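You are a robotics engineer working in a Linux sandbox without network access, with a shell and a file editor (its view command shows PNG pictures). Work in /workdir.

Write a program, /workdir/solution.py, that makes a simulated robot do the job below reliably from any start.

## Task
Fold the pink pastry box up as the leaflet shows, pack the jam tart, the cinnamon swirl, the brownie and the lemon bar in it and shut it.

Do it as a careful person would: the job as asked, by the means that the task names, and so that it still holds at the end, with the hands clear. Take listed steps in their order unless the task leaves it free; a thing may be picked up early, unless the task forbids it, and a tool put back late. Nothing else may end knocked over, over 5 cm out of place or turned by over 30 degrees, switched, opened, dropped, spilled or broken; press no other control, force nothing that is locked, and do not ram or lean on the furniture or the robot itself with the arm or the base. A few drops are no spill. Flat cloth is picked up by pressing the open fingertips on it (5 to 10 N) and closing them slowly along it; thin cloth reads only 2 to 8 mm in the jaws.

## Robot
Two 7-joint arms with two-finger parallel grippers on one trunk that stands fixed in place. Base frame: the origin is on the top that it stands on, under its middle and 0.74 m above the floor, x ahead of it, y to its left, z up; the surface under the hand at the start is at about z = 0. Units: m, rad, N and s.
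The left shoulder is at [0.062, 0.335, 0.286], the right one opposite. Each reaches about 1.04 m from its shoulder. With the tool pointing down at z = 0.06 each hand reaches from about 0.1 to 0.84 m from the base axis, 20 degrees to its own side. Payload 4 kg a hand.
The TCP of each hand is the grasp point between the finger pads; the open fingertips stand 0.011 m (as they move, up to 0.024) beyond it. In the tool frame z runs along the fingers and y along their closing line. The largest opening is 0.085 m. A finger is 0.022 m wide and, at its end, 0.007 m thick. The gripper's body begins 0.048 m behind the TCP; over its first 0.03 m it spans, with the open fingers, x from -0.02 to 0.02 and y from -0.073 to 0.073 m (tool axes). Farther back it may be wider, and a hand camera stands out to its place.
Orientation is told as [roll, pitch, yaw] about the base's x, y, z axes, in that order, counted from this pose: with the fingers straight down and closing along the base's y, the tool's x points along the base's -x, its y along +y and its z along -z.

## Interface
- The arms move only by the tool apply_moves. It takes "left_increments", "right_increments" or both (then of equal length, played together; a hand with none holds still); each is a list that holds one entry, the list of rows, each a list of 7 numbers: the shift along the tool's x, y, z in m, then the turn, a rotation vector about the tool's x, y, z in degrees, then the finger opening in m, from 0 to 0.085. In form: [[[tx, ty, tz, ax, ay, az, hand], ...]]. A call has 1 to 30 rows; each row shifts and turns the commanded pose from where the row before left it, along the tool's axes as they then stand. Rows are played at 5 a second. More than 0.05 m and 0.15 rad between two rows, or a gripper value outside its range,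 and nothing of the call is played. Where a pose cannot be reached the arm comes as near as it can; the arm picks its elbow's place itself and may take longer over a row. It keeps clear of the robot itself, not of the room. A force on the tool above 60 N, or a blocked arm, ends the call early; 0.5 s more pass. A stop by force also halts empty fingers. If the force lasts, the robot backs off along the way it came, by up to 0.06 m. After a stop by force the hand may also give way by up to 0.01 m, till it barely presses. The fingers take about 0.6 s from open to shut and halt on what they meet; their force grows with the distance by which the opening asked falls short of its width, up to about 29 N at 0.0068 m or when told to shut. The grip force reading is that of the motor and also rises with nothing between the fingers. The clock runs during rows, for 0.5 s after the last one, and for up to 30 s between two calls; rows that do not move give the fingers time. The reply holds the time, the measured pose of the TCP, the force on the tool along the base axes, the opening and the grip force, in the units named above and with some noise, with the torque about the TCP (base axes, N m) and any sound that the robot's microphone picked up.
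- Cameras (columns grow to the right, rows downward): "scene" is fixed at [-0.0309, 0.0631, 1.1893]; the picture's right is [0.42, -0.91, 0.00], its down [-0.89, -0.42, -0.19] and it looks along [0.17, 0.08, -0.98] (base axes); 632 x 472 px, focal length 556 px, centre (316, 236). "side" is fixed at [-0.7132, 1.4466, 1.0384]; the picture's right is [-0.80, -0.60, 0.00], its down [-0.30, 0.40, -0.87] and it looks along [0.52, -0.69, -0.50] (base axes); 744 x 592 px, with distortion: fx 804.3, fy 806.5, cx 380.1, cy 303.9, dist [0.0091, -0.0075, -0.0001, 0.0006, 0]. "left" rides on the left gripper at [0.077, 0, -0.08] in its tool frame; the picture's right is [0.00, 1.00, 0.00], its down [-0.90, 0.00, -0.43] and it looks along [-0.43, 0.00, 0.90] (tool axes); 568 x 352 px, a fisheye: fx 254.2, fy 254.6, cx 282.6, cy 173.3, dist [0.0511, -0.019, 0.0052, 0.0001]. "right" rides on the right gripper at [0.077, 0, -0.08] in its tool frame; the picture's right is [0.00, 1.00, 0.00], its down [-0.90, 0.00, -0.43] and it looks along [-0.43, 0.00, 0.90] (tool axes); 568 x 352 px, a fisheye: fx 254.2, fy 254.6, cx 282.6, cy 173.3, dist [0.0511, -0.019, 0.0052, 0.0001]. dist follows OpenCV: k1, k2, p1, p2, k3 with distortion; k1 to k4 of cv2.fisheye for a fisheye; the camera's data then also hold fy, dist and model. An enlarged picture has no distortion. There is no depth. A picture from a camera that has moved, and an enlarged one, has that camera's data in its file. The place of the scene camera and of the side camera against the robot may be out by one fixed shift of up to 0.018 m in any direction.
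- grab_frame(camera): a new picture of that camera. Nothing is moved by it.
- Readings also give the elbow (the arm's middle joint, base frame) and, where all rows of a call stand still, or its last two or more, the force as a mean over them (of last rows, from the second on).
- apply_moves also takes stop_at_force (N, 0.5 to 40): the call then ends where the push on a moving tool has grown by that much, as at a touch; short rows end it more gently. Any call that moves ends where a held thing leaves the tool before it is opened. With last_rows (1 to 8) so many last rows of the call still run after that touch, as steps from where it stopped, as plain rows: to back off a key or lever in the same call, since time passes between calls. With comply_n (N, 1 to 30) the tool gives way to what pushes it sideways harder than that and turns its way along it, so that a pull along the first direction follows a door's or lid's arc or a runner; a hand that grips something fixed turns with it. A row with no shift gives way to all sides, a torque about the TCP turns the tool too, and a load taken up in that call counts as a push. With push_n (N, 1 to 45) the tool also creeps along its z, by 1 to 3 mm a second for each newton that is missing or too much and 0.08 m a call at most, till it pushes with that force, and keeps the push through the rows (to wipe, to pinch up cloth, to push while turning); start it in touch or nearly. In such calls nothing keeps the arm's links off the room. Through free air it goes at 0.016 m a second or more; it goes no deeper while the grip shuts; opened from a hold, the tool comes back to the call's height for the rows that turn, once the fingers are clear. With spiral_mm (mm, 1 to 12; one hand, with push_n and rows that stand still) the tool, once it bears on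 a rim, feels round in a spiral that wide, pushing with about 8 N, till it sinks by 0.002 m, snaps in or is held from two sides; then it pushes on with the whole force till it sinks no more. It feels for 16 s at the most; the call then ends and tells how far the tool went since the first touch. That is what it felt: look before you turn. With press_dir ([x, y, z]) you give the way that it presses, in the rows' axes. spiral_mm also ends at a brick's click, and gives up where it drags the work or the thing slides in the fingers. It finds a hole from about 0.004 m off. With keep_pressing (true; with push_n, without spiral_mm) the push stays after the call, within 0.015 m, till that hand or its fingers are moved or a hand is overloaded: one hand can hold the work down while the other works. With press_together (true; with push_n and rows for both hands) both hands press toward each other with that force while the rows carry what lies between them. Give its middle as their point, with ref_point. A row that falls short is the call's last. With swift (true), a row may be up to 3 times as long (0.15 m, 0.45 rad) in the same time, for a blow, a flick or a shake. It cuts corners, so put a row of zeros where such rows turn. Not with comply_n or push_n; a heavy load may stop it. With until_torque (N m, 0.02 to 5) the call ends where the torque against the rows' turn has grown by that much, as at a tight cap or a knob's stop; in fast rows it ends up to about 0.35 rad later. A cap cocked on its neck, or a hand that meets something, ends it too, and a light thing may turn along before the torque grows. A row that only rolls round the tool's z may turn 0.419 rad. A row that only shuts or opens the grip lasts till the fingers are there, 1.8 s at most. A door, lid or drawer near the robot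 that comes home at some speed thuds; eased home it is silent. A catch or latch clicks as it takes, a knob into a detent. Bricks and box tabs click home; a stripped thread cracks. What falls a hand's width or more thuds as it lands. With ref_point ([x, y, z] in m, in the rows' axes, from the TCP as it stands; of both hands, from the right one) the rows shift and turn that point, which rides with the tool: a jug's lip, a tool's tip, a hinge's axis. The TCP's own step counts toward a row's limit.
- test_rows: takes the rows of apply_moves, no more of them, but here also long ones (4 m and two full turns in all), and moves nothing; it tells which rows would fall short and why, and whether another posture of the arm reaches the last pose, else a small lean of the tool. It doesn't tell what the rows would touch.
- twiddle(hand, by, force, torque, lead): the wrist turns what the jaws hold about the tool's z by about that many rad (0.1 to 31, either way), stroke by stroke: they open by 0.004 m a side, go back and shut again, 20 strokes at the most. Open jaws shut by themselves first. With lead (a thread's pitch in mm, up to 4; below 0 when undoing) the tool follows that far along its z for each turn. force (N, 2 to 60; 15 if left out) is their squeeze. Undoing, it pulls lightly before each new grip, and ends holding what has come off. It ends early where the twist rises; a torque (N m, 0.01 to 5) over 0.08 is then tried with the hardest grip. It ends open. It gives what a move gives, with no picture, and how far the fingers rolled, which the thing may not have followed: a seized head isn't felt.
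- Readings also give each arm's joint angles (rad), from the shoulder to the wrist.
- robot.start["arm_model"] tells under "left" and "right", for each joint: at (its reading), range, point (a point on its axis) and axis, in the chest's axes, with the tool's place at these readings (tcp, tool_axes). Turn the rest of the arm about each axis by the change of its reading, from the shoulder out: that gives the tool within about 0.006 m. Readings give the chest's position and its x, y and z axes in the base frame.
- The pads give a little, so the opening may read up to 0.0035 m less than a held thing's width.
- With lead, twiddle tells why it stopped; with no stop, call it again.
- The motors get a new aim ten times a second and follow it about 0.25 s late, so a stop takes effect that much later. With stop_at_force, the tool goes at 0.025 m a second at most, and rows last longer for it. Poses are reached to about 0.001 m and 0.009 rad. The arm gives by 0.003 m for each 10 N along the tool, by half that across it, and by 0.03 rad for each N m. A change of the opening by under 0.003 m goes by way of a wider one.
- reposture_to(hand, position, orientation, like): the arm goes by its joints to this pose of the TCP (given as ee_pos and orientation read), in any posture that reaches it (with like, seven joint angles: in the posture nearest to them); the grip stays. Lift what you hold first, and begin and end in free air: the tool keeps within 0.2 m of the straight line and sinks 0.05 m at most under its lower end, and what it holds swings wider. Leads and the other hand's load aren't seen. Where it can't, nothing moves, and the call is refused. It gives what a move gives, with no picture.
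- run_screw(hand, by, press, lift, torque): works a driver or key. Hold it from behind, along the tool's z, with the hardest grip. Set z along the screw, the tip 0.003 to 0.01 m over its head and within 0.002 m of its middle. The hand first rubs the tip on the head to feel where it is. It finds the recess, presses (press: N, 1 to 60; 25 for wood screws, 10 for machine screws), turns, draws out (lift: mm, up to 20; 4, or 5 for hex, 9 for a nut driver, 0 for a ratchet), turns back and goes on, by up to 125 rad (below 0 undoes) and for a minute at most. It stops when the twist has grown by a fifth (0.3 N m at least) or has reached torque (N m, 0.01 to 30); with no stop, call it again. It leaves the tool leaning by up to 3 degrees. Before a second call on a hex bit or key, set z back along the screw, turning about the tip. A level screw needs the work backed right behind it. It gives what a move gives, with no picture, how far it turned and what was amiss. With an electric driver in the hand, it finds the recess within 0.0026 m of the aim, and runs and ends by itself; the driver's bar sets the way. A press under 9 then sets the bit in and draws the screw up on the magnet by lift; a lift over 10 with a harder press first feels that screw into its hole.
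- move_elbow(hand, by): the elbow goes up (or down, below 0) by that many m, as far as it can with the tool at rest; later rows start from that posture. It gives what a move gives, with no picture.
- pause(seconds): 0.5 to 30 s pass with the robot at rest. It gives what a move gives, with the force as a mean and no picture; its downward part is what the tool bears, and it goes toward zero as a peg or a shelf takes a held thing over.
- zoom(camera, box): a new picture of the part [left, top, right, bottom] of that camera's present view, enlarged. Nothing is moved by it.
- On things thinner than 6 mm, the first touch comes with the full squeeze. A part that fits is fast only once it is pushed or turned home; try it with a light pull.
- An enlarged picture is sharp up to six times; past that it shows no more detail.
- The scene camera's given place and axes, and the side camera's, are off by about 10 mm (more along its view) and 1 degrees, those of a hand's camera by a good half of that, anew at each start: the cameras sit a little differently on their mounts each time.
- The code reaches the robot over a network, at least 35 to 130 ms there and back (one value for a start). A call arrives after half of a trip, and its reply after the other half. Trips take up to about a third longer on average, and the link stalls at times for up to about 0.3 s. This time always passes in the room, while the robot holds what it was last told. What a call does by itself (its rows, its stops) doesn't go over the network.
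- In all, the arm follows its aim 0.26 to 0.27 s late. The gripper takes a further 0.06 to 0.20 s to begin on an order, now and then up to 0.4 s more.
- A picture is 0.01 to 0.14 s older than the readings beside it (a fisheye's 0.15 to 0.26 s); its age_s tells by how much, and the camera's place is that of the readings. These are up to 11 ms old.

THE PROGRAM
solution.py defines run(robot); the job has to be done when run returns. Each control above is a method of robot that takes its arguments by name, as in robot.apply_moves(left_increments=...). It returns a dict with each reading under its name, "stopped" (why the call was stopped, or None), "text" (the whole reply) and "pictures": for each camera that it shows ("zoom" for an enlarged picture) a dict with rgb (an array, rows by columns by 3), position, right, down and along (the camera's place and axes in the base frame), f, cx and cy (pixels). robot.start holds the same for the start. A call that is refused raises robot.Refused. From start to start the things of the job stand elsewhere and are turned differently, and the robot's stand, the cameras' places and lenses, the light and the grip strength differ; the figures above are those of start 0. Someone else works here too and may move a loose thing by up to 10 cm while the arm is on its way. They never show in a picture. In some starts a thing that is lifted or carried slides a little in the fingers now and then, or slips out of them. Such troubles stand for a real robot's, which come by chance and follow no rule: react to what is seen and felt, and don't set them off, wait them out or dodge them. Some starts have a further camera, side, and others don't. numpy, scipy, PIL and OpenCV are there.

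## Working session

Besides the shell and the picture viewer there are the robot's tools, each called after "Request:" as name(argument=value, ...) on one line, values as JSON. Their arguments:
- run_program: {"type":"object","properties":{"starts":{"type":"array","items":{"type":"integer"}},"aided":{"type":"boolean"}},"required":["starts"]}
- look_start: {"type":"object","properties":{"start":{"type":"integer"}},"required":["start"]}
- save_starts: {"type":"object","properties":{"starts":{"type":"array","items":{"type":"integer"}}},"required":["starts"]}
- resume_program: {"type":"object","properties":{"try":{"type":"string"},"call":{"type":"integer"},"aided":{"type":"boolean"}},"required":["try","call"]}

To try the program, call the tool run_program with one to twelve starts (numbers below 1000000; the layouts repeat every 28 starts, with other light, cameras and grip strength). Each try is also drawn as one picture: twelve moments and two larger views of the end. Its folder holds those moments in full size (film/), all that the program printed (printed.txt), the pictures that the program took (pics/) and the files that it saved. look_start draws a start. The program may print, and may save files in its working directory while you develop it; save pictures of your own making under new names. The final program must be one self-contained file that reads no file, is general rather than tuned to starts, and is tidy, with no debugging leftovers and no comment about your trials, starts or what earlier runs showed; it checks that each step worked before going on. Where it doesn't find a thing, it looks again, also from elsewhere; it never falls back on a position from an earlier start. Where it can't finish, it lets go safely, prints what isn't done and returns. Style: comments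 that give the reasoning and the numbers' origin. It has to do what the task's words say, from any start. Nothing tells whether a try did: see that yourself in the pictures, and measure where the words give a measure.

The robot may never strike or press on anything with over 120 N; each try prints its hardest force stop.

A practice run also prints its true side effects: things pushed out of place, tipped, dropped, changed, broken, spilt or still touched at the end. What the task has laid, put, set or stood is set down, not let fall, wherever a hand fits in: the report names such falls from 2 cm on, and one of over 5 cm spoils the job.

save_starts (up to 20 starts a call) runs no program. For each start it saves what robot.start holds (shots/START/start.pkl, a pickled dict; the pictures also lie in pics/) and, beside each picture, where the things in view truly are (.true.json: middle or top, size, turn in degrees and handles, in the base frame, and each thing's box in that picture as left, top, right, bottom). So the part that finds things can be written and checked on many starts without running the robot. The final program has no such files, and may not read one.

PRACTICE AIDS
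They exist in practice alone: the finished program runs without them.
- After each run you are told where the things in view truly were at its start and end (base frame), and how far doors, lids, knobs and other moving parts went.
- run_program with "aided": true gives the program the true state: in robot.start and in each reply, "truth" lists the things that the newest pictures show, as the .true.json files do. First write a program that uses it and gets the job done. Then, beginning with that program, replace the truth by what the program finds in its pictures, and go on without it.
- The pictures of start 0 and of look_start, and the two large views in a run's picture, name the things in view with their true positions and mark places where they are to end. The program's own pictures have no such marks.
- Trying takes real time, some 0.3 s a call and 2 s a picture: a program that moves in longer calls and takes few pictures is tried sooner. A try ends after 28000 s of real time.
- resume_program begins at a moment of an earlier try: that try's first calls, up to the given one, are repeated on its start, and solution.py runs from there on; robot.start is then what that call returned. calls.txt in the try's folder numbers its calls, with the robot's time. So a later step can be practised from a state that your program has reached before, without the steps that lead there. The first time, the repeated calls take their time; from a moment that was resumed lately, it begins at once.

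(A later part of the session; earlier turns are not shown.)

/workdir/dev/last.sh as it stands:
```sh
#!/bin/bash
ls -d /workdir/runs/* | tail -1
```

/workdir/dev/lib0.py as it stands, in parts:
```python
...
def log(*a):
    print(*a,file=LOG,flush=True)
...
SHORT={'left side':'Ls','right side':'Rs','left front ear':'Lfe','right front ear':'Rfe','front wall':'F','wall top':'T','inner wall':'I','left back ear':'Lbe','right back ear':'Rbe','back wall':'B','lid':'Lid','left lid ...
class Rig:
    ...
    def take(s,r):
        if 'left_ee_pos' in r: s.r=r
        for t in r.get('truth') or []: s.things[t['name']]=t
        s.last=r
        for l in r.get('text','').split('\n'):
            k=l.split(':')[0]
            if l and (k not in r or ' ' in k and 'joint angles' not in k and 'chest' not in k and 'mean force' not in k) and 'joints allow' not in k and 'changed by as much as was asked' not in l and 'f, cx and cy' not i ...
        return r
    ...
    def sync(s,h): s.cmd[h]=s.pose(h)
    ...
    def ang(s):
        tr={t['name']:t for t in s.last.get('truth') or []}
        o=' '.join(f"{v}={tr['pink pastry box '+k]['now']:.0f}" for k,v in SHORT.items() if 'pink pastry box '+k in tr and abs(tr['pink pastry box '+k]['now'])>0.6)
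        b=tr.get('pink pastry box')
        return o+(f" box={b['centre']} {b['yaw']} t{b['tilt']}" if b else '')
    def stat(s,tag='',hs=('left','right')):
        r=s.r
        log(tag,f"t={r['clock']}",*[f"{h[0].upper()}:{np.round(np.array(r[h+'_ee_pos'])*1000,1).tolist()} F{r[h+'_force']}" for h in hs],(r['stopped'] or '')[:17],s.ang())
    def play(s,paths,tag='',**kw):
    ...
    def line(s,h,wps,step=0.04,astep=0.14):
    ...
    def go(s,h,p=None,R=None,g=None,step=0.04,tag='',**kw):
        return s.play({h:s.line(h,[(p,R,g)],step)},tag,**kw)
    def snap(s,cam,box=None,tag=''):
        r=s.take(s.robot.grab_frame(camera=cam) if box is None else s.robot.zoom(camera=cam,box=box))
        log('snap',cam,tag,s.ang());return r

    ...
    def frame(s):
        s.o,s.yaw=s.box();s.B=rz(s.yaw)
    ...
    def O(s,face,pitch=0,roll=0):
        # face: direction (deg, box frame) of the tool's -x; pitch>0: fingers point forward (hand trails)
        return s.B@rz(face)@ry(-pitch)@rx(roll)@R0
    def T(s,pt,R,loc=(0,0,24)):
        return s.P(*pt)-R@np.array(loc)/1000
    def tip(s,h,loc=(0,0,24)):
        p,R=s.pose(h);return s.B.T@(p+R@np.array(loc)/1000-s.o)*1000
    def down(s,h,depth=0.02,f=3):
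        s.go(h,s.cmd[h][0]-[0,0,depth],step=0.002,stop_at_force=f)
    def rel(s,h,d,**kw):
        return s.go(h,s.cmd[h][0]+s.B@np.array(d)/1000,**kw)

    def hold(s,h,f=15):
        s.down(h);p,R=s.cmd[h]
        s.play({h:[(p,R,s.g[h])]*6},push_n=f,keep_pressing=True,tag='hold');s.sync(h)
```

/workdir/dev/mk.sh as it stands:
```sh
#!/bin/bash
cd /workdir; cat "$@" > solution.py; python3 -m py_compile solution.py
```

```bash
cd /workdir; d=$(dev/last.sh); cat $d/log.txt | sed 's/box=\[0.197, 0.054, 0.001\] -91.0 t0//'
```

```text
ready t=4.7 L:[237.9, 117.3, 39.2] F[-0.4, -0.2, -0.2] R:[214.8, -100.3, 31.8] F[1.1, 0.2, -0.2]   
   TXT left_still pressing with: 15
hold t=8.7 L:[237.4, 117.2, 25.4] F[-0.9, 1.7, 15.3]   
   TXT left_still pressing with: 15
   TXT left_still pressing with: 15
tip [143.7588  21.0039  -0.0998]
   TXT left_still pressing with: 15
slide t=12.2 L:[237.4, 117.2, 25.4] F[-0.9, 1.9, 15.9] R:[215.1, -98.7, 23.9] F[1.4, 0.2, -0.3]   
   TXT left_still pressing with: 15
slide t=13.2 L:[237.4, 117.2, 25.4] F[-1.2, 1.5, 15.4] R:[213.9, -95.8, 23.9] F[-0.7, 0.3, 0.9]   
   TXT left_still pressing with: 15
slide t=14.1 L:[237.4, 117.1, 25.4] F[-0.4, 2.5, 16.8] R:[214.8, -94.2, 23.9] F[0.2, -0.7, -0.4]   
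   TXT left_still pressing with: 15
edge t=16.1 L:[237.4, 117.2, 25.4] F[-0.2, 0.9, 15.7] R:[215.8, -92.0, 24.0] F[0.1, 0.0, -0.1] stopped in row 7   
tip [134.8181  21.4294  -0.0764]
snap right   
   TXT left_still pressing with: 15
up t=17.4 L:[237.4, 117.3, 25.4] F[-0.9, 1.4, 15.8] R:[214.9, -91.7, 27.0] F[-0.1, -3.1, 0.5]  Rs=2 
tip [134.6302  20.5      2.8805]
   TXT left_still pressing with: 15
up t=18.6 L:[237.4, 117.3, 25.4] F[-1.1, 1.1, 16.5] R:[214.8, -91.6, 29.7] F[-0.6, -3.9, 0.0]  Rs=6 
tip [134.4838  20.3984   5.602 ]
   TXT left_still pressing with: 15
up t=19.8 L:[237.4, 117.3, 25.4] F[-0.8, 1.1, 16.4] R:[214.8, -91.2, 32.1] F[-1.0, -4.8, -0.9]  Rs=8 
tip [134.0838  20.3914   8.002 ]
   TXT left_still pressing with: 15
up t=21.1 L:[237.4, 117.3, 25.4] F[-0.6, 1.4, 16.1] R:[215.2, -90.7, 35.5] F[-0.5, -3.2, -1.0]  Rs=12 
tip [133.5769  20.7826  11.402 ]
snap right  Rs=12 
   TXT left_still pressing with: 15
fold 45 t=22.4 L:[237.6, 120.9, 25.7] F[1.3, 7.8, 13.6] R:[211.9, -83.2, 37.7] F[-0.8, -13.1, 1.9]  Rs=14 box=[0.196, 0.061, 0.001] -92.0 t0
   TXT left_still pressing with: 15
  release t=23.6 L:[237.8, 120.0, 25.5] F[-0.7, 5.5, 16.4] R:[213.9, -89.2, 39.8] F[-0.1, -0.4, -0.1]   box=[0.196, 0.06, 0.001] -92.0 t0
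   TXT left_still pressing with: 15
fold 60 t=25.4 L:[237.8, 119.9, 25.5] F[-0.7, 5.0, 12.1] R:[214.1, -63.3, 39.8] F[0.5, 0.2, 0.5]   box=[0.196, 0.059, 0.001] -92.0 t0
   TXT left_still pressing with: 15
  release t=27.0 L:[237.8, 119.7, 25.5] F[-0.5, 5.0, 13.3] R:[214.2, -88.9, 39.5] F[-0.3, 0.7, -0.1]   box=[0.196, 0.059, 0.001] -92.0 t0
   TXT left_still pressing with: 15
fold 75 t=29.0 L:[237.8, 119.6, 25.5] F[0.8, 5.0, 13.6] R:[214.8, -49.7, 40.4] F[-0.1, 0.5, 0.2]   box=[0.196, 0.059, 0.001] -92.0 t0
   TXT left_still pressing with: 15
  release t=30.7 L:[237.8, 119.5, 25.5] F[0.1, 4.5, 13.0] R:[213.7, -80.9, 40.1] F[-0.8, 0.2, -0.5]   box=[0.196, 0.059, 0.001] -92.0 t0
   TXT left_still pressing with: 15
fold 90 t=32.9 L:[237.8, 119.6, 25.5] F[-0.7, 4.5, 13.5] R:[214.9, -37.2, 39.1] F[0.5, 0.2, 0.2]   box=[0.196, 0.059, 0.001] -92.0 t0
   TXT left_still pressing with: 15
  release t=34.5 L:[237.8, 119.6, 25.5] F[1.2, 4.2, 16.2] R:[214.4, -67.9, 38.9] F[0.4, -0.9, -0.2]   box=[0.196, 0.059, 0.001] -92.0 t0
   TXT left_still pressing with: 15
   TXT left_still pressing with: 15
fold 110 t=37.3 L:[237.8, 119.5, 25.5] F[0.4, 4.0, 16.6] R:[225.3, -22.9, 62.9] F[0.1, -0.3, 0.5]   box=[0.196, 0.059, 0.001] -92.0 t0
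   TXT left_still pressing with: 15
  release t=39.1 L:[237.8, 119.5, 25.5] F[0.2, 3.7, 15.4] R:[224.1, -54.0, 62.8] F[0.5, 1.0, -0.6]   box=[0.196, 0.059, 0.001] -92.0 t0
   TXT left_still pressing with: 15
fold 130 t=41.2 L:[237.8, 119.4, 25.5] F[-0.2, 3.8, 15.9] R:[225.7, -10.5, 56.0] F[-0.5, 0.4, 0.4]   box=[0.196, 0.059, 0.001] -92.0 t0
snap scene   box=[0.196, 0.059, 0.001] -92.0 t0
   TXT left_still pressing with: 15
  release t=43.4 L:[237.7, 119.3, 25.5] F[0.1, 3.7, 16.7] R:[224.9, -40.9, 62.6] F[-1.0, 0.4, -1.0]   box=[0.196, 0.059, 0.001] -92.0 t0
   TXT left_still pressing with: 15
fold 145 t=45.3 L:[237.7, 119.3, 25.5] F[0.6, 3.7, 16.2] R:[225.7, -3.2, 49.3] F[0.5, -0.3, 0.6]   box=[0.196, 0.059, 0.001] -92.0 t0
   TXT left_still pressing with: 15
  release t=47.1 L:[237.7, 119.2, 25.5] F[0.3, 2.6, 16.3] R:[225.2, -33.9, 63.1] F[0.5, 0.3, -0.1]   box=[0.196, 0.059, 0.001] -92.0 t0
   TXT left_still pressing with: 15
10s t=57.6 R:[225.2, -33.5, 63.2] F[0.2, -0.2, -0.1]   box=[0.196, 0.058, 0.001] -92.0 t0
   TXT left_still pressing with: 15
30s t=88.2 R:[225.2, -33.5, 63.2] F[-0.2, 0.2, -0.4]   box=[0.196, 0.058, 0.001] -92.0 t0
snap scene   box=[0.196, 0.058, 0.001] -92.0 t0
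```

```bash
cd /workdir; python3 - <<'E'
s=open('/workdir/dev/lib0.py').read()
s=s.replace("and 'chest' not in k and","and 'chest' not in k and 'still pressing' not in k and")
open('/workdir/dev/lib0.py','w').write(s)
E
cat > dev/e3.py <<'E'
LE=(-11,0,24)
def run(robot):
    r=Rig(robot);r.frame()
    L,Rr='left','right'
    OL=r.O(0,0);OR=r.O(180,0)
    r.play({L:r.line(L,[(r.T((-65,30,120),OL),OL,0),(r.T((-65,30,15),OL),OL,0)]),Rr:r.line(Rr,[(r.T((142,20,150),OR,LE),OR,0),(r.T((142,20,8),OR,LE),OR,0)])},tag='ready')
    r.hold(L)
    r.down(Rr)
    r.rel(Rr,(-15,0,0),step=0.001,stop_at_force=5,tag='edge')
    t=r.tip(Rr,LE);log('tip',t)
    path=[(r.T((t[0]-54+54*np.cos(a),20,54*np.sin(a)),OR,LE),OR,0) for a in np.radians(np.linspace(2,35,14))]
    r.play({Rr:path},push_n=3,press_dir=[-1,0,0],tag='arc');r.sync(Rr)
    log('tip',r.tip(Rr,LE))
    for u in (118,108,96,82,70,58,48):
        r.go(Rr,r.T((u,20,30),OR,LE),step=0.006,tag=f'fold u{u}')
        r.take(robot.pause(seconds=1));log('   mean',r.r['right_mean force'],r.r['right_ft_torque'])
        r.go(Rr,r.T((min(u+45,126),20,30),OR,LE),step=0.008,tag=f'  release')
    r.snap('scene')
    r.take(robot.pause(seconds=10));r.stat('10s',[Rr])
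    r.take(robot.pause(seconds=30));r.stat('30s',[Rr])
E
dev/mk.sh dev/lib0.py dev/e3.py
```

```text
(no output)
```

Request:
run_program(starts=[4], aided=true)

```text
start 4: the program ran to its end; ended at 93 s after 30 calls; force stops 0; side effects: pastry box is still touched; picture: runs/011_start4/film.png
truly, at the start (base frame, m): pink pastry box middle [0.197, 0.054, 0.001], turned -91.0 degrees; jam tart middle [0.215, -0.234, 0.017], turned -68.0 degrees; pink pastry box inside top [0.198, 0.054, 0.002], turned -91.0 degrees; cinnamon swirl middle [0.25, -0.31, 0.017], turned -28.0 degrees; brownie middle [0.302, -0.2, 0.017], turned -60.0 degrees; lemon bar middle [0.336, -0.276, 0.017], turned -148.0 degrees; pink pastry box right lid wing middle [0.384, -0.047, 0.001], turned to 0.0 degrees (shut 90.0, open 0.0); pink pastry box right back ear middle [0.289, -0.055, 0.001], turned to 0.0 degrees (shut 90.0, open 0.0); pink pastry box lid middle [0.382, 0.051, 0.001], turned to 0.0 degrees (shut 90.0, open 0.0); pink pastry box back wall middle [0.291, 0.053, 0.001], turned to -0.0 degrees (shut 90.0, open 0.0); pink pastry box lid flap middle [0.468, 0.05, 0.001], turned to 0.0 degrees (shut 90.0, open 0.0); pink pastry box right side middle [0.196, -0.054, 0.001], turned to -0.0 degrees (shut 90.0, open 0.0); pink pastry box left lid wing middle [0.386, 0.15, 0.001], turned to 0.0 degrees (shut 90.0, open 0.0); serving slate middle [0.275, -0.254, 0.004], turned -68.0 degrees; pink pastry box left back ear middle [0.292, 0.16, 0.001], turned to 0.0 degrees (shut 90.0, open 0.0); pink pastry box right front ear middle [0.102, -0.053, 0.001], turned to -0.0 degrees (shut 90.0, open 0.0)
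truly, at the end (base frame, m): pink pastry box middle [0.197, 0.054, 0.001], turned -91.0 degrees; jam tart middle [0.215, -0.234, 0.017], turned -68.0 degrees; pink pastry box inside top [0.198, 0.054, 0.002], turned -91.0 degrees; cinnamon swirl middle [0.25, -0.31, 0.017], turned -28.0 degrees; brownie middle [0.302, -0.2, 0.017], turned -60.0 degrees; lemon bar middle [0.336, -0.276, 0.017], turned -148.0 degrees; pink pastry box right side middle [0.195, -0.054, 0.001], turned to -0.0 degrees (shut 90.0, open 0.0); pink pastry box left side middle [0.198, 0.162, 0.001], turned to 0.2 degrees (shut 90.0, open 0.0); pink pastry box left back ear middle [0.292, 0.16, 0.001], turned to 0.2 degrees (shut 90.0, open 0.0); pink pastry box right back ear middle [0.289, -0.056, 0.001], turned to 0.1 degrees (shut 90.0, open 0.0); pink pastry box back wall middle [0.291, 0.052, 0.001], turned to 0.1 degrees (shut 90.0, open 0.0); pink pastry box right front ear middle [0.101, -0.053, 0.001], turned to -0.0 degrees (shut 90.0, open 0.0); pink pastry box left front ear middle [0.104, 0.163, 0.001], turned to -0.0 degrees (shut 90.0, open 0.0); pink pastry box front wall middle [0.103, 0.055, 0.001], turned to -0.0 degrees (shut 90.0, open 0.0); pink pastry box left lid wing middle [0.386, 0.149, 0.001], turned to 0.0 degrees (shut 90.0, open 0.0); pink pastry box wall top middle [0.073, 0.055, 0.001], turned to -0.0 degrees (shut 90.0, open 0.0)
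truly, parts that move: pink pastry box right lid wing turns from 90 (shut) to 0 (open) degrees: 0 at the start, 0 to 0 on the way, 0 at the end; pink pastry box right back ear turns from 90 (shut) to 0 (open) degrees: 0 at the start, 0 to 0.1 on the way, 0.1 at the end; pink pastry box lid turns from 90 (shut) to 0 (open) degrees: 0 at the start, 0 to 0 on the way, 0 at the end; pink pastry box back wall turns from 90 (shut) to 0 (open) degrees: -0 at the start, -0 to 0.1 on the way, 0.1 at the end; pink pastry box lid flap turns from 90 (shut) to 0 (open) degrees: 0 at the start, 0 to 0 on the way, 0 at the end; pink pastry box right side turns from 90 (shut) to 0 (open) degrees: -0 at the start, -0 to -0 on the way, -0 at the end; pink pastry box left lid wing turns from 90 (shut) to 0 (open) degrees: 0 at the start, 0 to 0 on the way, 0 at the end; pink pastry box left back ear turns from 90 (shut) to 0 (open) degrees: 0 at the start, 0 to 0.2 on the way, 0.2 at the end
```

```bash
cd /workdir; d=$(dev/last.sh); cat $d/log.txt | sed 's/box=\[0.197, 0.054, 0.001\] -91.0 t0//'
```

```text
ready t=4.6 L:[227.9, 117.9, 39.3] F[-0.4, -0.2, -0.2] R:[214.9, -100.2, 31.7] F[1.0, 0.1, -0.2]   
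hold t=8.5 L:[227.4, 117.9, 25.4] F[0.0, 1.2, 16.0]   
edge t=13.2 R:[215.4, -92.3, 24.3] F[-0.1, -0.2, 0.3] stopped in row 12  
tip [134.9567  20.8843   0.3   ]
arc t=16.8 R:[214.4, -73.4, 54.9] F[-0.4, 0.4, -0.6]   
   err right [-0.0002  0.0091 -0.0001] 0.003
tip [116.077   19.5546  30.9   ]
fold u118 t=17.6 R:[214.9, -75.6, 53.8] F[-0.6, 0.4, 0.6]   
   mean [0.17, 0.0, -0.01] [-0.02, -0.02, 0.0]
  release t=20.1 R:[214.1, -83.7, 53.5] F[-0.3, -0.1, -0.4]   
fold u108 t=21.6 R:[215.6, -64.8, 53.6] F[0.4, 0.5, 0.3]   
   mean [-0.06, -0.02, -0.17] [0.01, 0.01, -0.03]
  release t=24.3 R:[215.8, -84.4, 53.3] F[0.1, 0.3, 0.4]   
fold u96 t=25.9 R:[215.1, -53.1, 52.8] F[0.1, 0.0, 0.5]   
   mean [0.05, -0.21, 0.16] [-0.04, 0.04, 0.01]
  release t=28.8 R:[214.8, -84.7, 53.9] F[0.0, 0.1, -0.3]   
fold u82 t=31.1 R:[215.6, -39.4, 53.6] F[-0.1, -0.1, -0.3]   
   mean [0.13, 0.08, -0.08] [0.02, 0.02, 0.03]
  release t=34.6 R:[215.3, -83.2, 53.1] F[-0.6, -0.3, 0.7]   
fold u70 t=37.1 R:[216.1, -27.7, 53.5] F[-0.4, 0.8, 1.0]   
   mean [0.31, -0.2, 0.06] [-0.02, 0.01, 0.0]
  release t=40.5 R:[214.4, -72.7, 54.3] F[0.7, -0.7, 0.3]   
fold u58 t=43.0 R:[215.6, -15.0, 53.6] F[0.3, 0.4, -0.9]   
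   mean [-0.05, -0.18, 0.0] [-0.01, 0.01, -0.03]
  release t=46.3 R:[214.5, -60.7, 53.6] F[0.0, 0.1, -0.3]   
fold u48 t=48.9 R:[216.8, -5.3, 54.0] F[0.5, 0.6, 1.0]   
   mean [0.11, -0.03, 0.0] [0.0, -0.03, 0.01]
  release t=52.2 R:[215.6, -51.0, 53.6] F[-1.1, -0.2, 0.0]   
snap scene   
10s t=62.8 R:[215.6, -50.7, 53.6] F[0.6, -0.6, 0.2]   
30s t=93.3 R:[215.6, -50.7, 53.6] F[-0.1, 0.2, 0.3]   
```

```bash
cd /workdir; python3 - <<'E'
s=open('/workdir/dev/e3.py').read()
s=s.replace("""    path=[(r.T((t[0]-54+54*np.cos(a),20,54*np.sin(a)),OR,LE),OR,0) for a in np.radians(np.linspace(2,35,14))]
    r.play({Rr:path},push_n=3,""","""    path=[(r.T((t[0]-54.3+54*np.cos(a),t[1],54*np.sin(a)-0.3),OR,LE),OR,0) for a in np.radians([0,0,0,0,0,1,*np.linspace(2,35,14)])]
    r.play({Rr:path},push_n=4,""")
open('/workdir/dev/e3.py','w').write(s)
E
dev/mk.sh dev/lib0.py dev/e3.py
```

```text
(no output)
```

Request:
run_program(starts=[4], aided=true)

```text
start 4: the program ran to its end; ended at 94 s after 30 calls; force stops 0; side effects: pastry box is still touched; picture: runs/012_start4/film.png
truly, at the start (base frame, m): pink pastry box middle [0.197, 0.054, 0.001], turned -91.0 degrees; jam tart middle [0.215, -0.234, 0.017], turned -68.0 degrees; pink pastry box inside top [0.198, 0.054, 0.002], turned -91.0 degrees; cinnamon swirl middle [0.25, -0.31, 0.017], turned -28.0 degrees; brownie middle [0.302, -0.2, 0.017], turned -60.0 degrees; lemon bar middle [0.336, -0.276, 0.017], turned -148.0 degrees; pink pastry box right lid wing middle [0.384, -0.047, 0.001], turned to 0.0 degrees (shut 90.0, open 0.0); pink pastry box right back ear middle [0.289, -0.055, 0.001], turned to 0.0 degrees (shut 90.0, open 0.0); pink pastry box lid middle [0.382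, 0.051, 0.001], turned to 0.0 degrees (shut 90.0, open 0.0); pink pastry box back wall middle [0.291, 0.053, 0.001], turned to -0.0 degrees (shut 90.0, open 0.0); pink pastry box lid flap middle [0.468, 0.05, 0.001], turned to 0.0 degrees (shut 90.0, open 0.0); pink pastry box right side middle [0.196, -0.054, 0.001], turned to -0.0 degrees (shut 90.0, open 0.0); pink pastry box left lid wing middle [0.386, 0.15, 0.001], turned to 0.0 degrees (shut 90.0, open 0.0); serving slate middle [0.275, -0.254, 0.004], turned -68.0 degrees; pink pastry box left back ear middle [0.292, 0.16, 0.001], turned to 0.0 degrees (shut 90.0, open 0.0); pink pastry box right front ear middle [0.102, -0.053, 0.001], turned to -0.0 degrees (shut 90.0, open 0.0)
truly, at the end (base frame, m): pink pastry box middle [0.197, 0.053, 0.001], turned -91.0 degrees; jam tart middle [0.215, -0.234, 0.017], turned -68.0 degrees; pink pastry box inside top [0.198, 0.053, 0.002], turned -91.0 degrees; cinnamon swirl middle [0.25, -0.31, 0.017], turned -28.0 degrees; brownie middle [0.302, -0.2, 0.017], turned -60.0 degrees; lemon bar middle [0.336, -0.276, 0.017], turned -148.0 degrees; pink pastry box right side middle [0.195, -0.055, 0.001], turned to 0.1 degrees (shut 90.0, open 0.0); pink pastry box left side middle [0.199, 0.161, 0.001], turned to 0.2 degrees (shut 90.0, open 0.0); pink pastry box left back ear middle [0.292, 0.159, 0.001], turned to 0.1 degrees (shut 90.0, open 0.0); pink pastry box right back ear middle [0.289, -0.056, 0.001], turned to 0.0 degrees (shut 90.0, open 0.0); pink pastry box back wall middle [0.291, 0.052, 0.001], turned to 0.1 degrees (shut 90.0, open 0.0); pink pastry box right front ear middle [0.101, -0.053, 0.001], turned to -0.0 degrees (shut 90.0, open 0.0);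 pink pastry box left front ear middle [0.105, 0.162, 0.001], turned to -0.0 degrees (shut 90.0, open 0.0); pink pastry box front wall middle [0.103, 0.055, 0.001], turned to -0.0 degrees (shut 90.0, open 0.0); pink pastry box left lid wing middle [0.387, 0.148, 0.001], turned to 0.0 degrees (shut 90.0, open 0.0); pink pastry box wall top middle [0.073, 0.055, 0.001], turned to -0.0 degrees (shut 90.0, open 0.0)
truly, parts that move: pink pastry box right lid wing turns from 90 (shut) to 0 (open) degrees: 0 at the start, 0 to 0 on the way, 0 at the end; pink pastry box right back ear turns from 90 (shut) to 0 (open) degrees: 0 at the start, 0 to 0.1 on the way, 0 at the end; pink pastry box lid turns from 90 (shut) to 0 (open) degrees: 0 at the start, 0 to 0 on the way, 0 at the end; pink pastry box back wall turns from 90 (shut) to 0 (open) degrees: -0 at the start, -0 to 0.1 on the way, 0.1 at the end; pink pastry box lid flap turns from 90 (shut) to 0 (open) degrees: 0 at the start, 0 to 0 on the way, 0 at the end; pink pastry box right side turns from 90 (shut) to 0 (open) degrees: -0 at the start, -0 to 0.1 on the way, 0.1 at the end; pink pastry box left lid wing turns from 90 (shut) to 0 (open) degrees: 0 at the start, 0 to 0 on the way, 0 at the end; pink pastry box left back ear turns from 90 (shut) to 0 (open) degrees: 0 at the start, 0 to 0.1 on the way, 0.1 at the end
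```

```bash
cd /workdir; d=$(dev/last.sh); cat $d/log.txt | sed 's/box=\[0.197, 0.054, 0.001\] -91.0 t0//'
```

```text
ready t=4.7 L:[228.1, 117.6, 39.5] F[-0.4, -0.2, -0.2] R:[214.5, -100.7, 31.5] F[1.1, 0.1, -0.2]   
hold t=8.7 L:[227.1, 118.4, 25.4] F[-1.4, 1.6, 17.1]   
edge t=13.6 R:[214.8, -92.1, 23.8] F[-0.1, -0.8, -0.2] stopped in row 13  
tip [134.935   20.2633  -0.2761]
arc t=18.1 R:[214.9, -73.6, 54.5] F[1.0, 0.7, 0.3]   
   err right [ 0.      0.0086 -0.0002] 0.008
tip [116.1485  20.0613  30.5553]
fold u118 t=18.9 R:[214.9, -75.9, 54.5] F[0.3, -0.2, 0.6]   
   mean [-0.19, 0.07, -0.09] [0.0, 0.01, -0.01]
  release t=21.2 R:[213.6, -83.1, 54.5] F[0.5, 1.6, 0.9]   
fold u108 t=22.6 R:[215.7, -65.0, 54.3] F[0.8, -0.2, -0.5]   
   mean [0.07, 0.05, -0.12] [-0.05, -0.01, 0.01]
  release t=25.3 R:[215.9, -83.6, 53.9] F[0.1, -0.6, 0.8]   
fold u96 t=26.9 R:[214.9, -53.1, 53.6] F[-0.3, -0.4, -0.6]   
   mean [0.08, 0.01, 0.04] [-0.01, 0.01, 0.0]
  release t=29.8 R:[215.1, -84.2, 54.3] F[-0.7, -1.1, -0.1]   
fold u82 t=31.9 R:[215.2, -39.5, 54.2] F[0.5, -0.3, 0.2]   
   mean [-0.08, -0.11, -0.13] [0.0, 0.02, 0.02]
  release t=35.5 R:[214.7, -82.8, 54.2] F[0.7, -0.1, -0.2]   
fold u70 t=38.1 R:[215.5, -27.6, 53.9] F[0.3, -0.6, 0.6]   
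   mean [-0.13, 0.09, 0.19] [-0.02, 0.01, 0.0]
  release t=41.5 R:[214.6, -72.8, 54.6] F[0.7, -0.5, 0.2]   
fold u58 t=44.0 R:[215.0, -15.1, 54.6] F[-0.8, 0.2, -0.2]   
   mean [0.06, 0.04, 0.14] [0.0, -0.01, 0.04]
  release t=47.4 R:[215.0, -60.6, 53.6] F[-0.5, -0.6, 0.1]   
fold u48 t=49.9 R:[215.4, -4.9, 54.8] F[0.1, 0.2, 0.4]   
   mean [0.05, -0.03, -0.01] [0.03, 0.05, 0.02]
  release t=53.3 R:[214.8, -50.0, 54.1] F[0.1, -0.6, 0.1]   box=[0.197, 0.053, 0.001] -91.0 t0
snap scene   box=[0.197, 0.053, 0.001] -91.0 t0
10s t=63.9 R:[214.8, -49.9, 54.1] F[-0.7, 0.7, -0.9]   box=[0.197, 0.053, 0.001] -91.0 t0
30s t=94.5 R:[214.8, -49.8, 54.1] F[-0.2, -0.3, 0.3]   box=[0.197, 0.053, 0.001] -91.0 t0
```

```bash
cd /workdir; cat >> dev/lib0.py <<'E'
    def a(s,k):
        for n,v in SHORT.items():
            if v==k:
                t=[t for t in s.last.get('truth') or [] if t['name']=='pink pastry box '+n]
                return t[0]['now'] if t else None
    def Fb(s,h):
        return np.round(s.B.T@np.array(s.r.get(h+'_mean force',s.r[h+'_force'])),1)
    def q(s,h,tag,loc=(0,0,24)):
        log(tag,np.round(s.tip(h,loc),1),'F',s.Fb(h),s.ang())
E
cat > dev/e4.py <<'E'
LE=(-11,0,24)
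def run(robot):
    r=Rig(robot);r.frame()
    L,Rr='left','right'
    OL=r.O(0,0);OR=r.O(180,0)
    r.play({L:r.line(L,[(r.T((-65,30,120),OL),OL,0),(r.T((-65,30,15),OL),OL,0)]),Rr:r.line(Rr,[(r.T((142,20,150),OR,LE),OR,0),(r.T((142,20,8),OR,LE),OR,0)])},tag='ready')
    r.hold(L)
    def still(n=3,**kw):
        p,R=r.cmd[Rr];r.play({Rr:[(p,R,r.g[Rr])]*n},**kw)
    for var in 'ABCD':
        log('---',var)
        r.go(Rr,r.T((141,20,5),OR,LE),OR)
        r.down(Rr);r.q(Rr,'down',LE)
        r.rel(Rr,(-15,0,0),step=0.001,stop_at_force=5);r.q(Rr,'edge',LE)
        if var=='A':
            for k in range(3):
                r.rel(Rr,(-.5,0,0));r.q(Rr,'in',LE)
            for k in range(5):
                r.rel(Rr,(-0.1*k,0,1.5));r.q(Rr,'up',LE)
        if var=='B':
            for k in range(2):
                still(3,push_n=4,press_dir=[-1,0,0]);r.q(Rr,'push',LE)
            for k in range(4):
                r.rel(Rr,(0,0,2),step=0.001,push_n=4,press_dir=[-1,0,0]);r.q(Rr,'up',LE)
        if var=='C':
            r.rel(Rr,(0,0,10),step=0.001,push_n=4,press_dir=[-1,0,0]);r.q(Rr,'up',LE)
        if var=='D':
            r.rel(Rr,(0,0,-1));r.q(Rr,'dn',LE)
            for k in range(3):
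                r.rel(Rr,(-.7,0,0));r.q(Rr,'in',LE)
            r.rel(Rr,(-1,0,10),step=0.001);r.q(Rr,'up',LE)
        r.sync(Rr);r.rel(Rr,(12,0,2))
E
dev/mk.sh dev/lib0.py dev/e4.py
```

```text
(no output)
```

Request:
run_program(starts=[4], aided=true)

```text
start 4: the program ran to its end; ended at 53 s after 39 calls; force stops 0; side effects: pastry box is still touched; picture: runs/013_start4/film.png
truly, at the start (base frame, m): pink pastry box middle [0.197, 0.054, 0.001], turned -91.0 degrees; jam tart middle [0.215, -0.234, 0.017], turned -68.0 degrees; pink pastry box inside top [0.198, 0.054, 0.002], turned -91.0 degrees; cinnamon swirl middle [0.25, -0.31, 0.017], turned -28.0 degrees; brownie middle [0.302, -0.2, 0.017], turned -60.0 degrees; lemon bar middle [0.336, -0.276, 0.017], turned -148.0 degrees; pink pastry box right lid wing middle [0.384, -0.047, 0.001], turned to 0.0 degrees (shut 90.0, open 0.0); pink pastry box right back ear middle [0.289, -0.055, 0.001], turned to 0.0 degrees (shut 90.0, open 0.0); pink pastry box lid middle [0.382, 0.051, 0.001], turned to 0.0 degrees (shut 90.0, open 0.0); pink pastry box back wall middle [0.291, 0.053, 0.001], turned to -0.0 degrees (shut 90.0, open 0.0); pink pastry box lid flap middle [0.468, 0.05, 0.001], turned to 0.0 degrees (shut 90.0, open 0.0); pink pastry box right side middle [0.196, -0.054, 0.001], turned to -0.0 degrees (shut 90.0, open 0.0); pink pastry box left lid wing middle [0.386, 0.15, 0.001], turned to 0.0 degrees (shut 90.0, open 0.0); serving slate middle [0.275, -0.254, 0.004], turned -68.0 degrees; pink pastry box left back ear middle [0.292, 0.16, 0.001], turned to 0.0 degrees (shut 90.0, open 0.0); pink pastry box right front ear middle [0.102, -0.053, 0.001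], turned to -0.0 degrees (shut 90.0, open 0.0)
truly, at the end (base frame, m): pink pastry box middle [0.196, 0.055, 0.001], turned -91.0 degrees; jam tart middle [0.215, -0.234, 0.017], turned -68.0 degrees; pink pastry box inside top [0.197, 0.055, 0.002], turned -91.0 degrees; cinnamon swirl middle [0.25, -0.31, 0.017], turned -28.0 degrees; brownie middle [0.302, -0.2, 0.017], turned -60.0 degrees; lemon bar middle [0.336, -0.276, 0.017], turned -148.0 degrees; pink pastry box left side middle [0.199, 0.163, 0.001], turned to 0.2 degrees (shut 90.0, open 0.0); pink pastry box right side middle [0.194, -0.053, 0.001], turned to -0.0 degrees (shut 90.0, open 0.0); pink pastry box left back ear middle [0.292, 0.16, 0.001], turned to 0.2 degrees (shut 90.0, open 0.0); pink pastry box right back ear middle [0.287, -0.055, 0.001], turned to 0.1 degrees (shut 90.0, open 0.0); pink pastry box back wall middle [0.29, 0.052, 0.001], turned to 0.1 degrees (shut 90.0, open 0.0); pink pastry box right front ear middle [0.1, -0.051, 0.001], turned to -0.0 degrees (shut 90.0, open 0.0); pink pastry box left front ear middle [0.105, 0.165, 0.001], turned to -0.0 degrees (shut 90.0, open 0.0); pink pastry box front wall middle [0.102, 0.057, 0.001], turned to -0.0 degrees (shut 90.0, open 0.0); pink pastry box left lid wing middle [0.386, 0.148, 0.001], turned to 0.0 degrees (shut 90.0, open 0.0); pink pastry box wall top middle [0.072, 0.057, 0.001], turned to -0.0 degrees (shut 90.0, open 0.0)
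truly, parts that move: pink pastry box right lid wing turns from 90 (shut) to 0 (open) degrees: 0 at the start, 0 to 0 on the way, 0 at the end; pink pastry box right back ear turns from 90 (shut) to 0 (open) degrees: 0 at the start, 0 to 0.1 on the way, 0.1 at the end; pink pastry box lid turns from 90 (shut) to 0 (open) degrees: 0 at the start, 0 to 0 on the way, 0 at the end; pink pastry box back wall turns from 90 (shut) to 0 (open) degrees: -0 at the start, -0 to 0.1 on the way, 0.1 at the end; pink pastry box lid flap turns from 90 (shut) to 0 (open) degrees: 0 at the start, 0 to 0 on the way, 0 at the end; pink pastry box right side turns from 90 (shut) to 0 (open) degrees: -0 at the start, -0 to 9 on the way, -0 at the end; pink pastry box left lid wing turns from 90 (shut) to 0 (open) degrees: 0 at the start, 0 to 0 on the way, 0 at the end; pink pastry box left back ear turns from 90 (shut) to 0 (open) degrees: 0 at the start, 0 to 0.2 on the way, 0.2 at the end
```

```bash
cd /workdir; d=$(dev/last.sh); cat $d/log.txt | sed 's/box=\[0.197, 0.054, 0.001\] -91.0 t0//'
```

```text
ready t=4.6 L:[228.1, 117.7, 39.3] F[-0.4, -0.2, -0.2] R:[214.5, -100.3, 31.8] F[1.0, 0.2, -0.2]   
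hold t=8.6 L:[227.0, 118.3, 25.4] F[0.0, 1.5, 15.9]   
--- A
down [143.   21.2  -0. ] F [-0.3  0.1  0.6]  
edge [135.   20.1   0.2] F [ 0.9  0.  -0.7]  
in [135.   20.1   0.2] F [ 0.1 -0.6  0.7]  
in [134.9  20.1   0.2] F [ 3.  -0.7 -0.7]  
in [134.9  20.1   0.1] F [ 3.2 -0.8  1.2]  
up [134.8  20.4   1. ] F [2.1 0.3 0.3] Rs=1 
up [134.8  20.1   2.7] F [ 3.5 -0.5  0.2] Rs=3 
up [134.6  20.2   4.4] F [ 4.2 -0.9 -0.7] Rs=4 
up [134.5  20.3   6.1] F [ 5.   1.3 -1. ] Rs=6 
up [134.2  20.    7.6] F [4.2 1.5 0.2] Rs=8 
--- B
down [139.7  20.2  -0. ] F [-0.5  0.6  0.4]  
edge [134.8  20.2  -0. ] F [ 1.  -0.2 -0.5]  
push [134.7  20.4  -0.1] F [ 3.5 -0.6  0.5]  
push [134.7  20.3  -0.1] F [4.4 0.  1.1]  
up [134.6  20.1   1.5] F [ 3.7  1.1 -0.1] Rs=2 
up [134.4  20.    4. ] F [ 4.4  0.7 -0.1] Rs=4 
up [134.5  19.8   5.5] F [ 4.8  0.7 -0.5] Rs=6 
up [134.1  19.9   7.7] F [ 3.7  1.5 -0.4] Rs=8 
--- C
down [138.5  21.1  -0.2] F [-0.   0.3  0.9]  
edge [136.7  20.7   0. ] F [0.2 0.1 0.5]  
up [134.1  20.3   8.4] F [ 2.9  0.4 -0.2] Rs=8 
--- D
down [138.4  19.8  -0. ] F [-0.2 -0.   0.4]  
edge [134.7  20.7  -0.1] F [1.5 0.  1. ]  
dn [134.7  20.7   0.1] F [0.6 0.6 2.3]  
in [134.7  20.7  -0. ] F [2.9 1.7 4.7]  
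in [134.7  20.7  -0. ] F [3.5 1.2 5.5]  
in [134.7  20.6  -0.1] F [4.5 1.7 4.1]  
up [133.5  19.2   8.6] F [ 4.1  0.5 -0.2] Rs=9 box=[0.196, 0.055, 0.001] -91.0 t0
```

```bash
cd /workdir; cat > dev/e4.py <<'E'
LE=(-11,0,24)
def run(robot):
    r=Rig(robot);r.frame()
    L,Rr='left','right'
    OL=r.O(0,0);OR=r.O(180,0)
    r.play({L:r.line(L,[(r.T((-65,30,120),OL),OL,0),(r.T((-65,30,15),OL),OL,0)]),Rr:r.line(Rr,[(r.T((142,20,150),OR,LE),OR,0),(r.T((142,20,8),OR,LE),OR,0)])},tag='ready')
    r.hold(L)
    def still(n=3,**kw):
        p,R=r.cmd[Rr];r.play({Rr:[(p,R,r.g[Rr])]*n},**kw)
    for var in 'AB':
        log('---',var)
        r.go(Rr,r.T((141,20,5),OR,LE),OR)
        r.down(Rr)
        r.rel(Rr,(-15,0,0),step=0.001,stop_at_force=5);r.q(Rr,'edge',LE)
        still(4,push_n=5,press_dir=[-1,0,0]);r.q(Rr,'push',LE)
        A=np.radians(np.arange(0,46,5))
        for a,b in zip(A,A[1:]):
            r.rel(Rr,(54*(np.cos(b)-np.cos(a)),0,54*(np.sin(b)-np.sin(a))),step=0.0015,push_n=5,press_dir=[-np.cos(b),0,np.sin(b)] if var=='A' else [-1,0,0]);r.q(Rr,'up',LE)
        r.sync(Rr)
        if (r.a('Rs') or 0)>30: break
        r.rel(Rr,(25,0,2))
    r.rel(Rr,(22,0,0));r.q(Rr,'rel',LE)
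    r.go(Rr,r.T((139,20,2),OR,LE))
    r.go(Rr,r.T((131,20,2),OR,LE));r.q(Rr,'in',LE)
    r.go(Rr,r.T((122,20,20),OR,LE),step=0.004);r.q(Rr,'in',LE)
    for u in (110,96,82,70,58,48):
        r.go(Rr,r.T((u,20,28),OR,LE),step=0.006)
        r.take(robot.pause(seconds=1));r.q(Rr,'fold',LE)
        r.go(Rr,r.T((min(u+45,130),20,28),OR,LE),step=0.008);r.q(Rr,'   rel',LE)
    r.take(robot.pause(seconds=10));r.q(Rr,'10s',LE)
    r.take(robot.pause(seconds=30));r.q(Rr,'30s',LE)
E
dev/mk.sh dev/lib0.py dev/e4.py
```

```text
(no output)
```

Request:
run_program(starts=[4], aided=true)

```text
start 4: the program ran to its end; ended at 105 s after 40 calls; force stops 0; side effects: pastry box is still touched; pastry box right side is still touched; picture: runs/014_start4/film.png
truly, at the start (base frame, m): pink pastry box middle [0.197, 0.054, 0.001], turned -91.0 degrees; jam tart middle [0.215, -0.234, 0.017], turned -68.0 degrees; pink pastry box inside top [0.198, 0.054, 0.002], turned -91.0 degrees; cinnamon swirl middle [0.25, -0.31, 0.017], turned -28.0 degrees; brownie middle [0.302, -0.2, 0.017], turned -60.0 degrees; lemon bar middle [0.336, -0.276, 0.017], turned -148.0 degrees; pink pastry box right lid wing middle [0.384, -0.047, 0.001], turned to 0.0 degrees (shut 90.0, open 0.0); pink pastry box right back ear middle [0.289, -0.055, 0.001], turned to 0.0 degrees (shut 90.0, open 0.0); pink pastry box lid middle [0.382, 0.051, 0.001], turned to 0.0 degrees (shut 90.0, open 0.0); pink pastry box back wall middle [0.291, 0.053, 0.001], turned to -0.0 degrees (shut 90.0, open 0.0); pink pastry box lid flap middle [0.468, 0.05, 0.001], turned to 0.0 degrees (shut 90.0, open 0.0); pink pastry box right side middle [0.196, -0.054, 0.001], turned to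 -0.0 degrees (shut 90.0, open 0.0); pink pastry box left lid wing middle [0.386, 0.15, 0.001], turned to 0.0 degrees (shut 90.0, open 0.0); serving slate middle [0.275, -0.254, 0.004], turned -68.0 degrees; pink pastry box left back ear middle [0.292, 0.16, 0.001], turned to 0.0 degrees (shut 90.0, open 0.0); pink pastry box right front ear middle [0.102, -0.053, 0.001], turned to -0.0 degrees (shut 90.0, open 0.0)
truly, at the end (base frame, m): pink pastry box middle [0.197, 0.055, 0.001], turned -91.0 degrees; jam tart middle [0.215, -0.234, 0.017], turned -68.0 degrees; pink pastry box inside top [0.198, 0.055, 0.002], turned -91.0 degrees; cinnamon swirl middle [0.25, -0.31, 0.017], turned -28.0 degrees; brownie middle [0.302, -0.2, 0.017], turned -60.0 degrees; lemon bar middle [0.336, -0.276, 0.017], turned -148.0 degrees; pink pastry box right side middle [0.195, -0.031, 0.028], turned to 80.4 degrees (shut 90.0, open 0.0); pink pastry box left side middle [0.199, 0.163, 0.001], turned to 0.2 degrees (shut 90.0, open 0.0); pink pastry box right back ear middle [0.289, -0.033, 0.027], turned to -0.7 degrees (shut 90.0, open 0.0); pink pastry box left back ear middle [0.292, 0.161, 0.001], turned to 0.2 degrees (shut 90.0, open 0.0); pink pastry box back wall middle [0.291, 0.053, 0.001], turned to 0.1 degrees (shut 90.0, open 0.0); pink pastry box right front ear middle [0.101, -0.029, 0.027], turned to -0.7 degrees (shut 90.0, open 0.0); pink pastry box left front ear middle [0.105, 0.164, 0.001], turned to -0.0 degrees (shut 90.0, open 0.0); pink pastry box front wall middle [0.103, 0.056, 0.001], turned to -0.0 degrees (shut 90.0, open 0.0); pink pastry box left lid wing middle [0.386, 0.15, 0.001], turned to 0.0 degrees (shut 90.0, open 0.0); pink pastry box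 wall top middle [0.073, 0.057, 0.001], turned to -0.0 degrees (shut 90.0, open 0.0)
truly, parts that move: pink pastry box right lid wing turns from 90 (shut) to 0 (open) degrees: 0 at the start, 0 to 0 on the way, 0 at the end; pink pastry box right back ear turns from 90 (shut) to 0 (open) degrees: 0 at the start, -11.8 to 0.1 on the way, -0.7 at the end; pink pastry box lid turns from 90 (shut) to 0 (open) degrees: 0 at the start, 0 to 0 on the way, 0 at the end; pink pastry box back wall turns from 90 (shut) to 0 (open) degrees: -0 at the start, -0 to 0.1 on the way, 0.1 at the end; pink pastry box lid flap turns from 90 (shut) to 0 (open) degrees: 0 at the start, 0 to 0 on the way, 0 at the end; pink pastry box right side turns from 90 (shut) to 0 (open) degrees: -0 at the start, -0 to 143.6 on the way, 80.4 at the end; pink pastry box left lid wing turns from 90 (shut) to 0 (open) degrees: 0 at the start, 0 to 0 on the way, 0 at the end; pink pastry box left back ear turns from 90 (shut) to 0 (open) degrees: 0 at the start, 0 to 0.2 on the way, 0.2 at the end
```

```bash
cd /workdir; d=$(dev/last.sh); cat $d/log.txt | sed 's/box=\[0.197, 0.054, 0.001\] -91.0 t0//'
```

```text
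ready t=4.7 L:[228.2, 118.3, 38.8] F[-0.4, -0.2, -0.2] R:[214.7, -100.2, 31.3] F[1.1, 0.2, -0.1]   
hold t=8.6 L:[227.4, 117.9, 25.4] F[-1.2, 1.3, 17.0]   
--- A
edge [135.   20.1   0.1] F [ 0.3 -0.3 -0.5]  
push [134.9  20.3  -0.1] F [ 4.3 -0.4  0.2]  
up [134.7  20.4   4.7] F [ 4.3  0.1 -0.3] Rs=5 
up [133.9  19.9   8.9] F [ 4.6 -0.7 -0.9] Rs=10 
up [132.6  19.9  14.3] F [ 5.6  0.3 -1.2] Rs=15 
up [131.6  19.7  18.2] F [ 4.8 -1.  -1. ] Rs=20 
up [129.5  20.1  22.6] F [ 5.5 -1.2  0.1] Rs=25 
up [127.5  19.9  26.7] F [5.6 0.1 0.3] Rs=30 
up [124.5  19.9  31.2] F [ 5.8 -0.2  2. ] Rs=35 box=[0.197, 0.055, 0.001] -91.0 t0
up [122.   20.1  34.6] F [4.9 0.2 2.3] Rs=40 box=[0.197, 0.055, 0.001] -91.0 t0
up [118.4  20.1  38.6] F [ 5.4 -0.4  3.9] Rs=46 box=[0.197, 0.055, 0.001] -91.0 t0
rel [136.1  20.3  37.9] F [0.5 0.7 1.4] Rs=18 box=[0.197, 0.055, 0.001] -91.0 t0
in [131.8  20.5  -0.1] F [6.1 0.5 2.2] Rs=18 box=[0.197, 0.055, 0.001] -91.0 t0
in [121.7  20.1  18.7] F [3.8 2.6 0.8] Rs=40 box=[0.197, 0.055, 0.001] -91.0 t0
fold [107.7  20.3  28.1] F [ 2.2 -0.6  1.1] Rs=60 box=[0.197, 0.055, 0.001] -91.0 t0
   rel [126.5  20.   27.4] F [-0.2 -0.2 -0.9] Rs=32 box=[0.197, 0.055, 0.001] -91.0 t0
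fold [93.  20.5 27.5] F [1.4 0.3 0.4] Rs=77 box=[0.197, 0.055, 0.001] -91.0 t0
   rel [126.7  20.3  27.1] F [0.7 1.1 0.9] Rs=39 box=[0.197, 0.055, 0.001] -91.0 t0
fold [80.  20.5 26.4] F [2.4 0.1 1.4] Rs=93 box=[0.197, 0.055, 0.001] -91.0 t0
   rel [124.3  20.9  27.8] F [ 0.3  0.1 -0.4] Rs=48 box=[0.197, 0.055, 0.001] -91.0 t0
fold [67.3 20.4 27.9] F [ 2.1 -0.8  0.1] Rs=117 box=[0.197, 0.055, 0.001] -91.0 t0
   rel [112.8  21.2  28.4] F [-0.1  0.2  0. ] Rs=62 box=[0.197, 0.055, 0.001] -91.0 t0
fold [55.3 20.2 28.5] F [ 1.3 -0.4  0.3] Rs=133 box=[0.197, 0.055, 0.001] -91.0 t0
   rel [100.8  19.5  28.4] F [-0.1  0.3 -0.1] Rs=72 box=[0.197, 0.055, 0.001] -91.0 t0
fold [46.5 20.9 26.6] F [4.4 0.  1.9] Rs=144 Rfe=-12 Rbe=-12 box=[0.197, 0.055, 0.001] -91.0 t0
   rel [90.3 20.  27.5] F [-0.1 -0.5 -0.6] Rs=80 Rfe=-1 Rbe=-1 box=[0.197, 0.055, 0.001] -91.0 t0
10s [90.  19.9 27.5] F [ 0.2 -0.   0.1] Rs=80 Rfe=-1 Rbe=-1 box=[0.197, 0.055, 0.001] -91.0 t0
30s [90.  19.9 27.5] F [0.2 0.  0.1] Rs=80 Rfe=-1 Rbe=-1 box=[0.197, 0.055, 0.001] -91.0 t0
```

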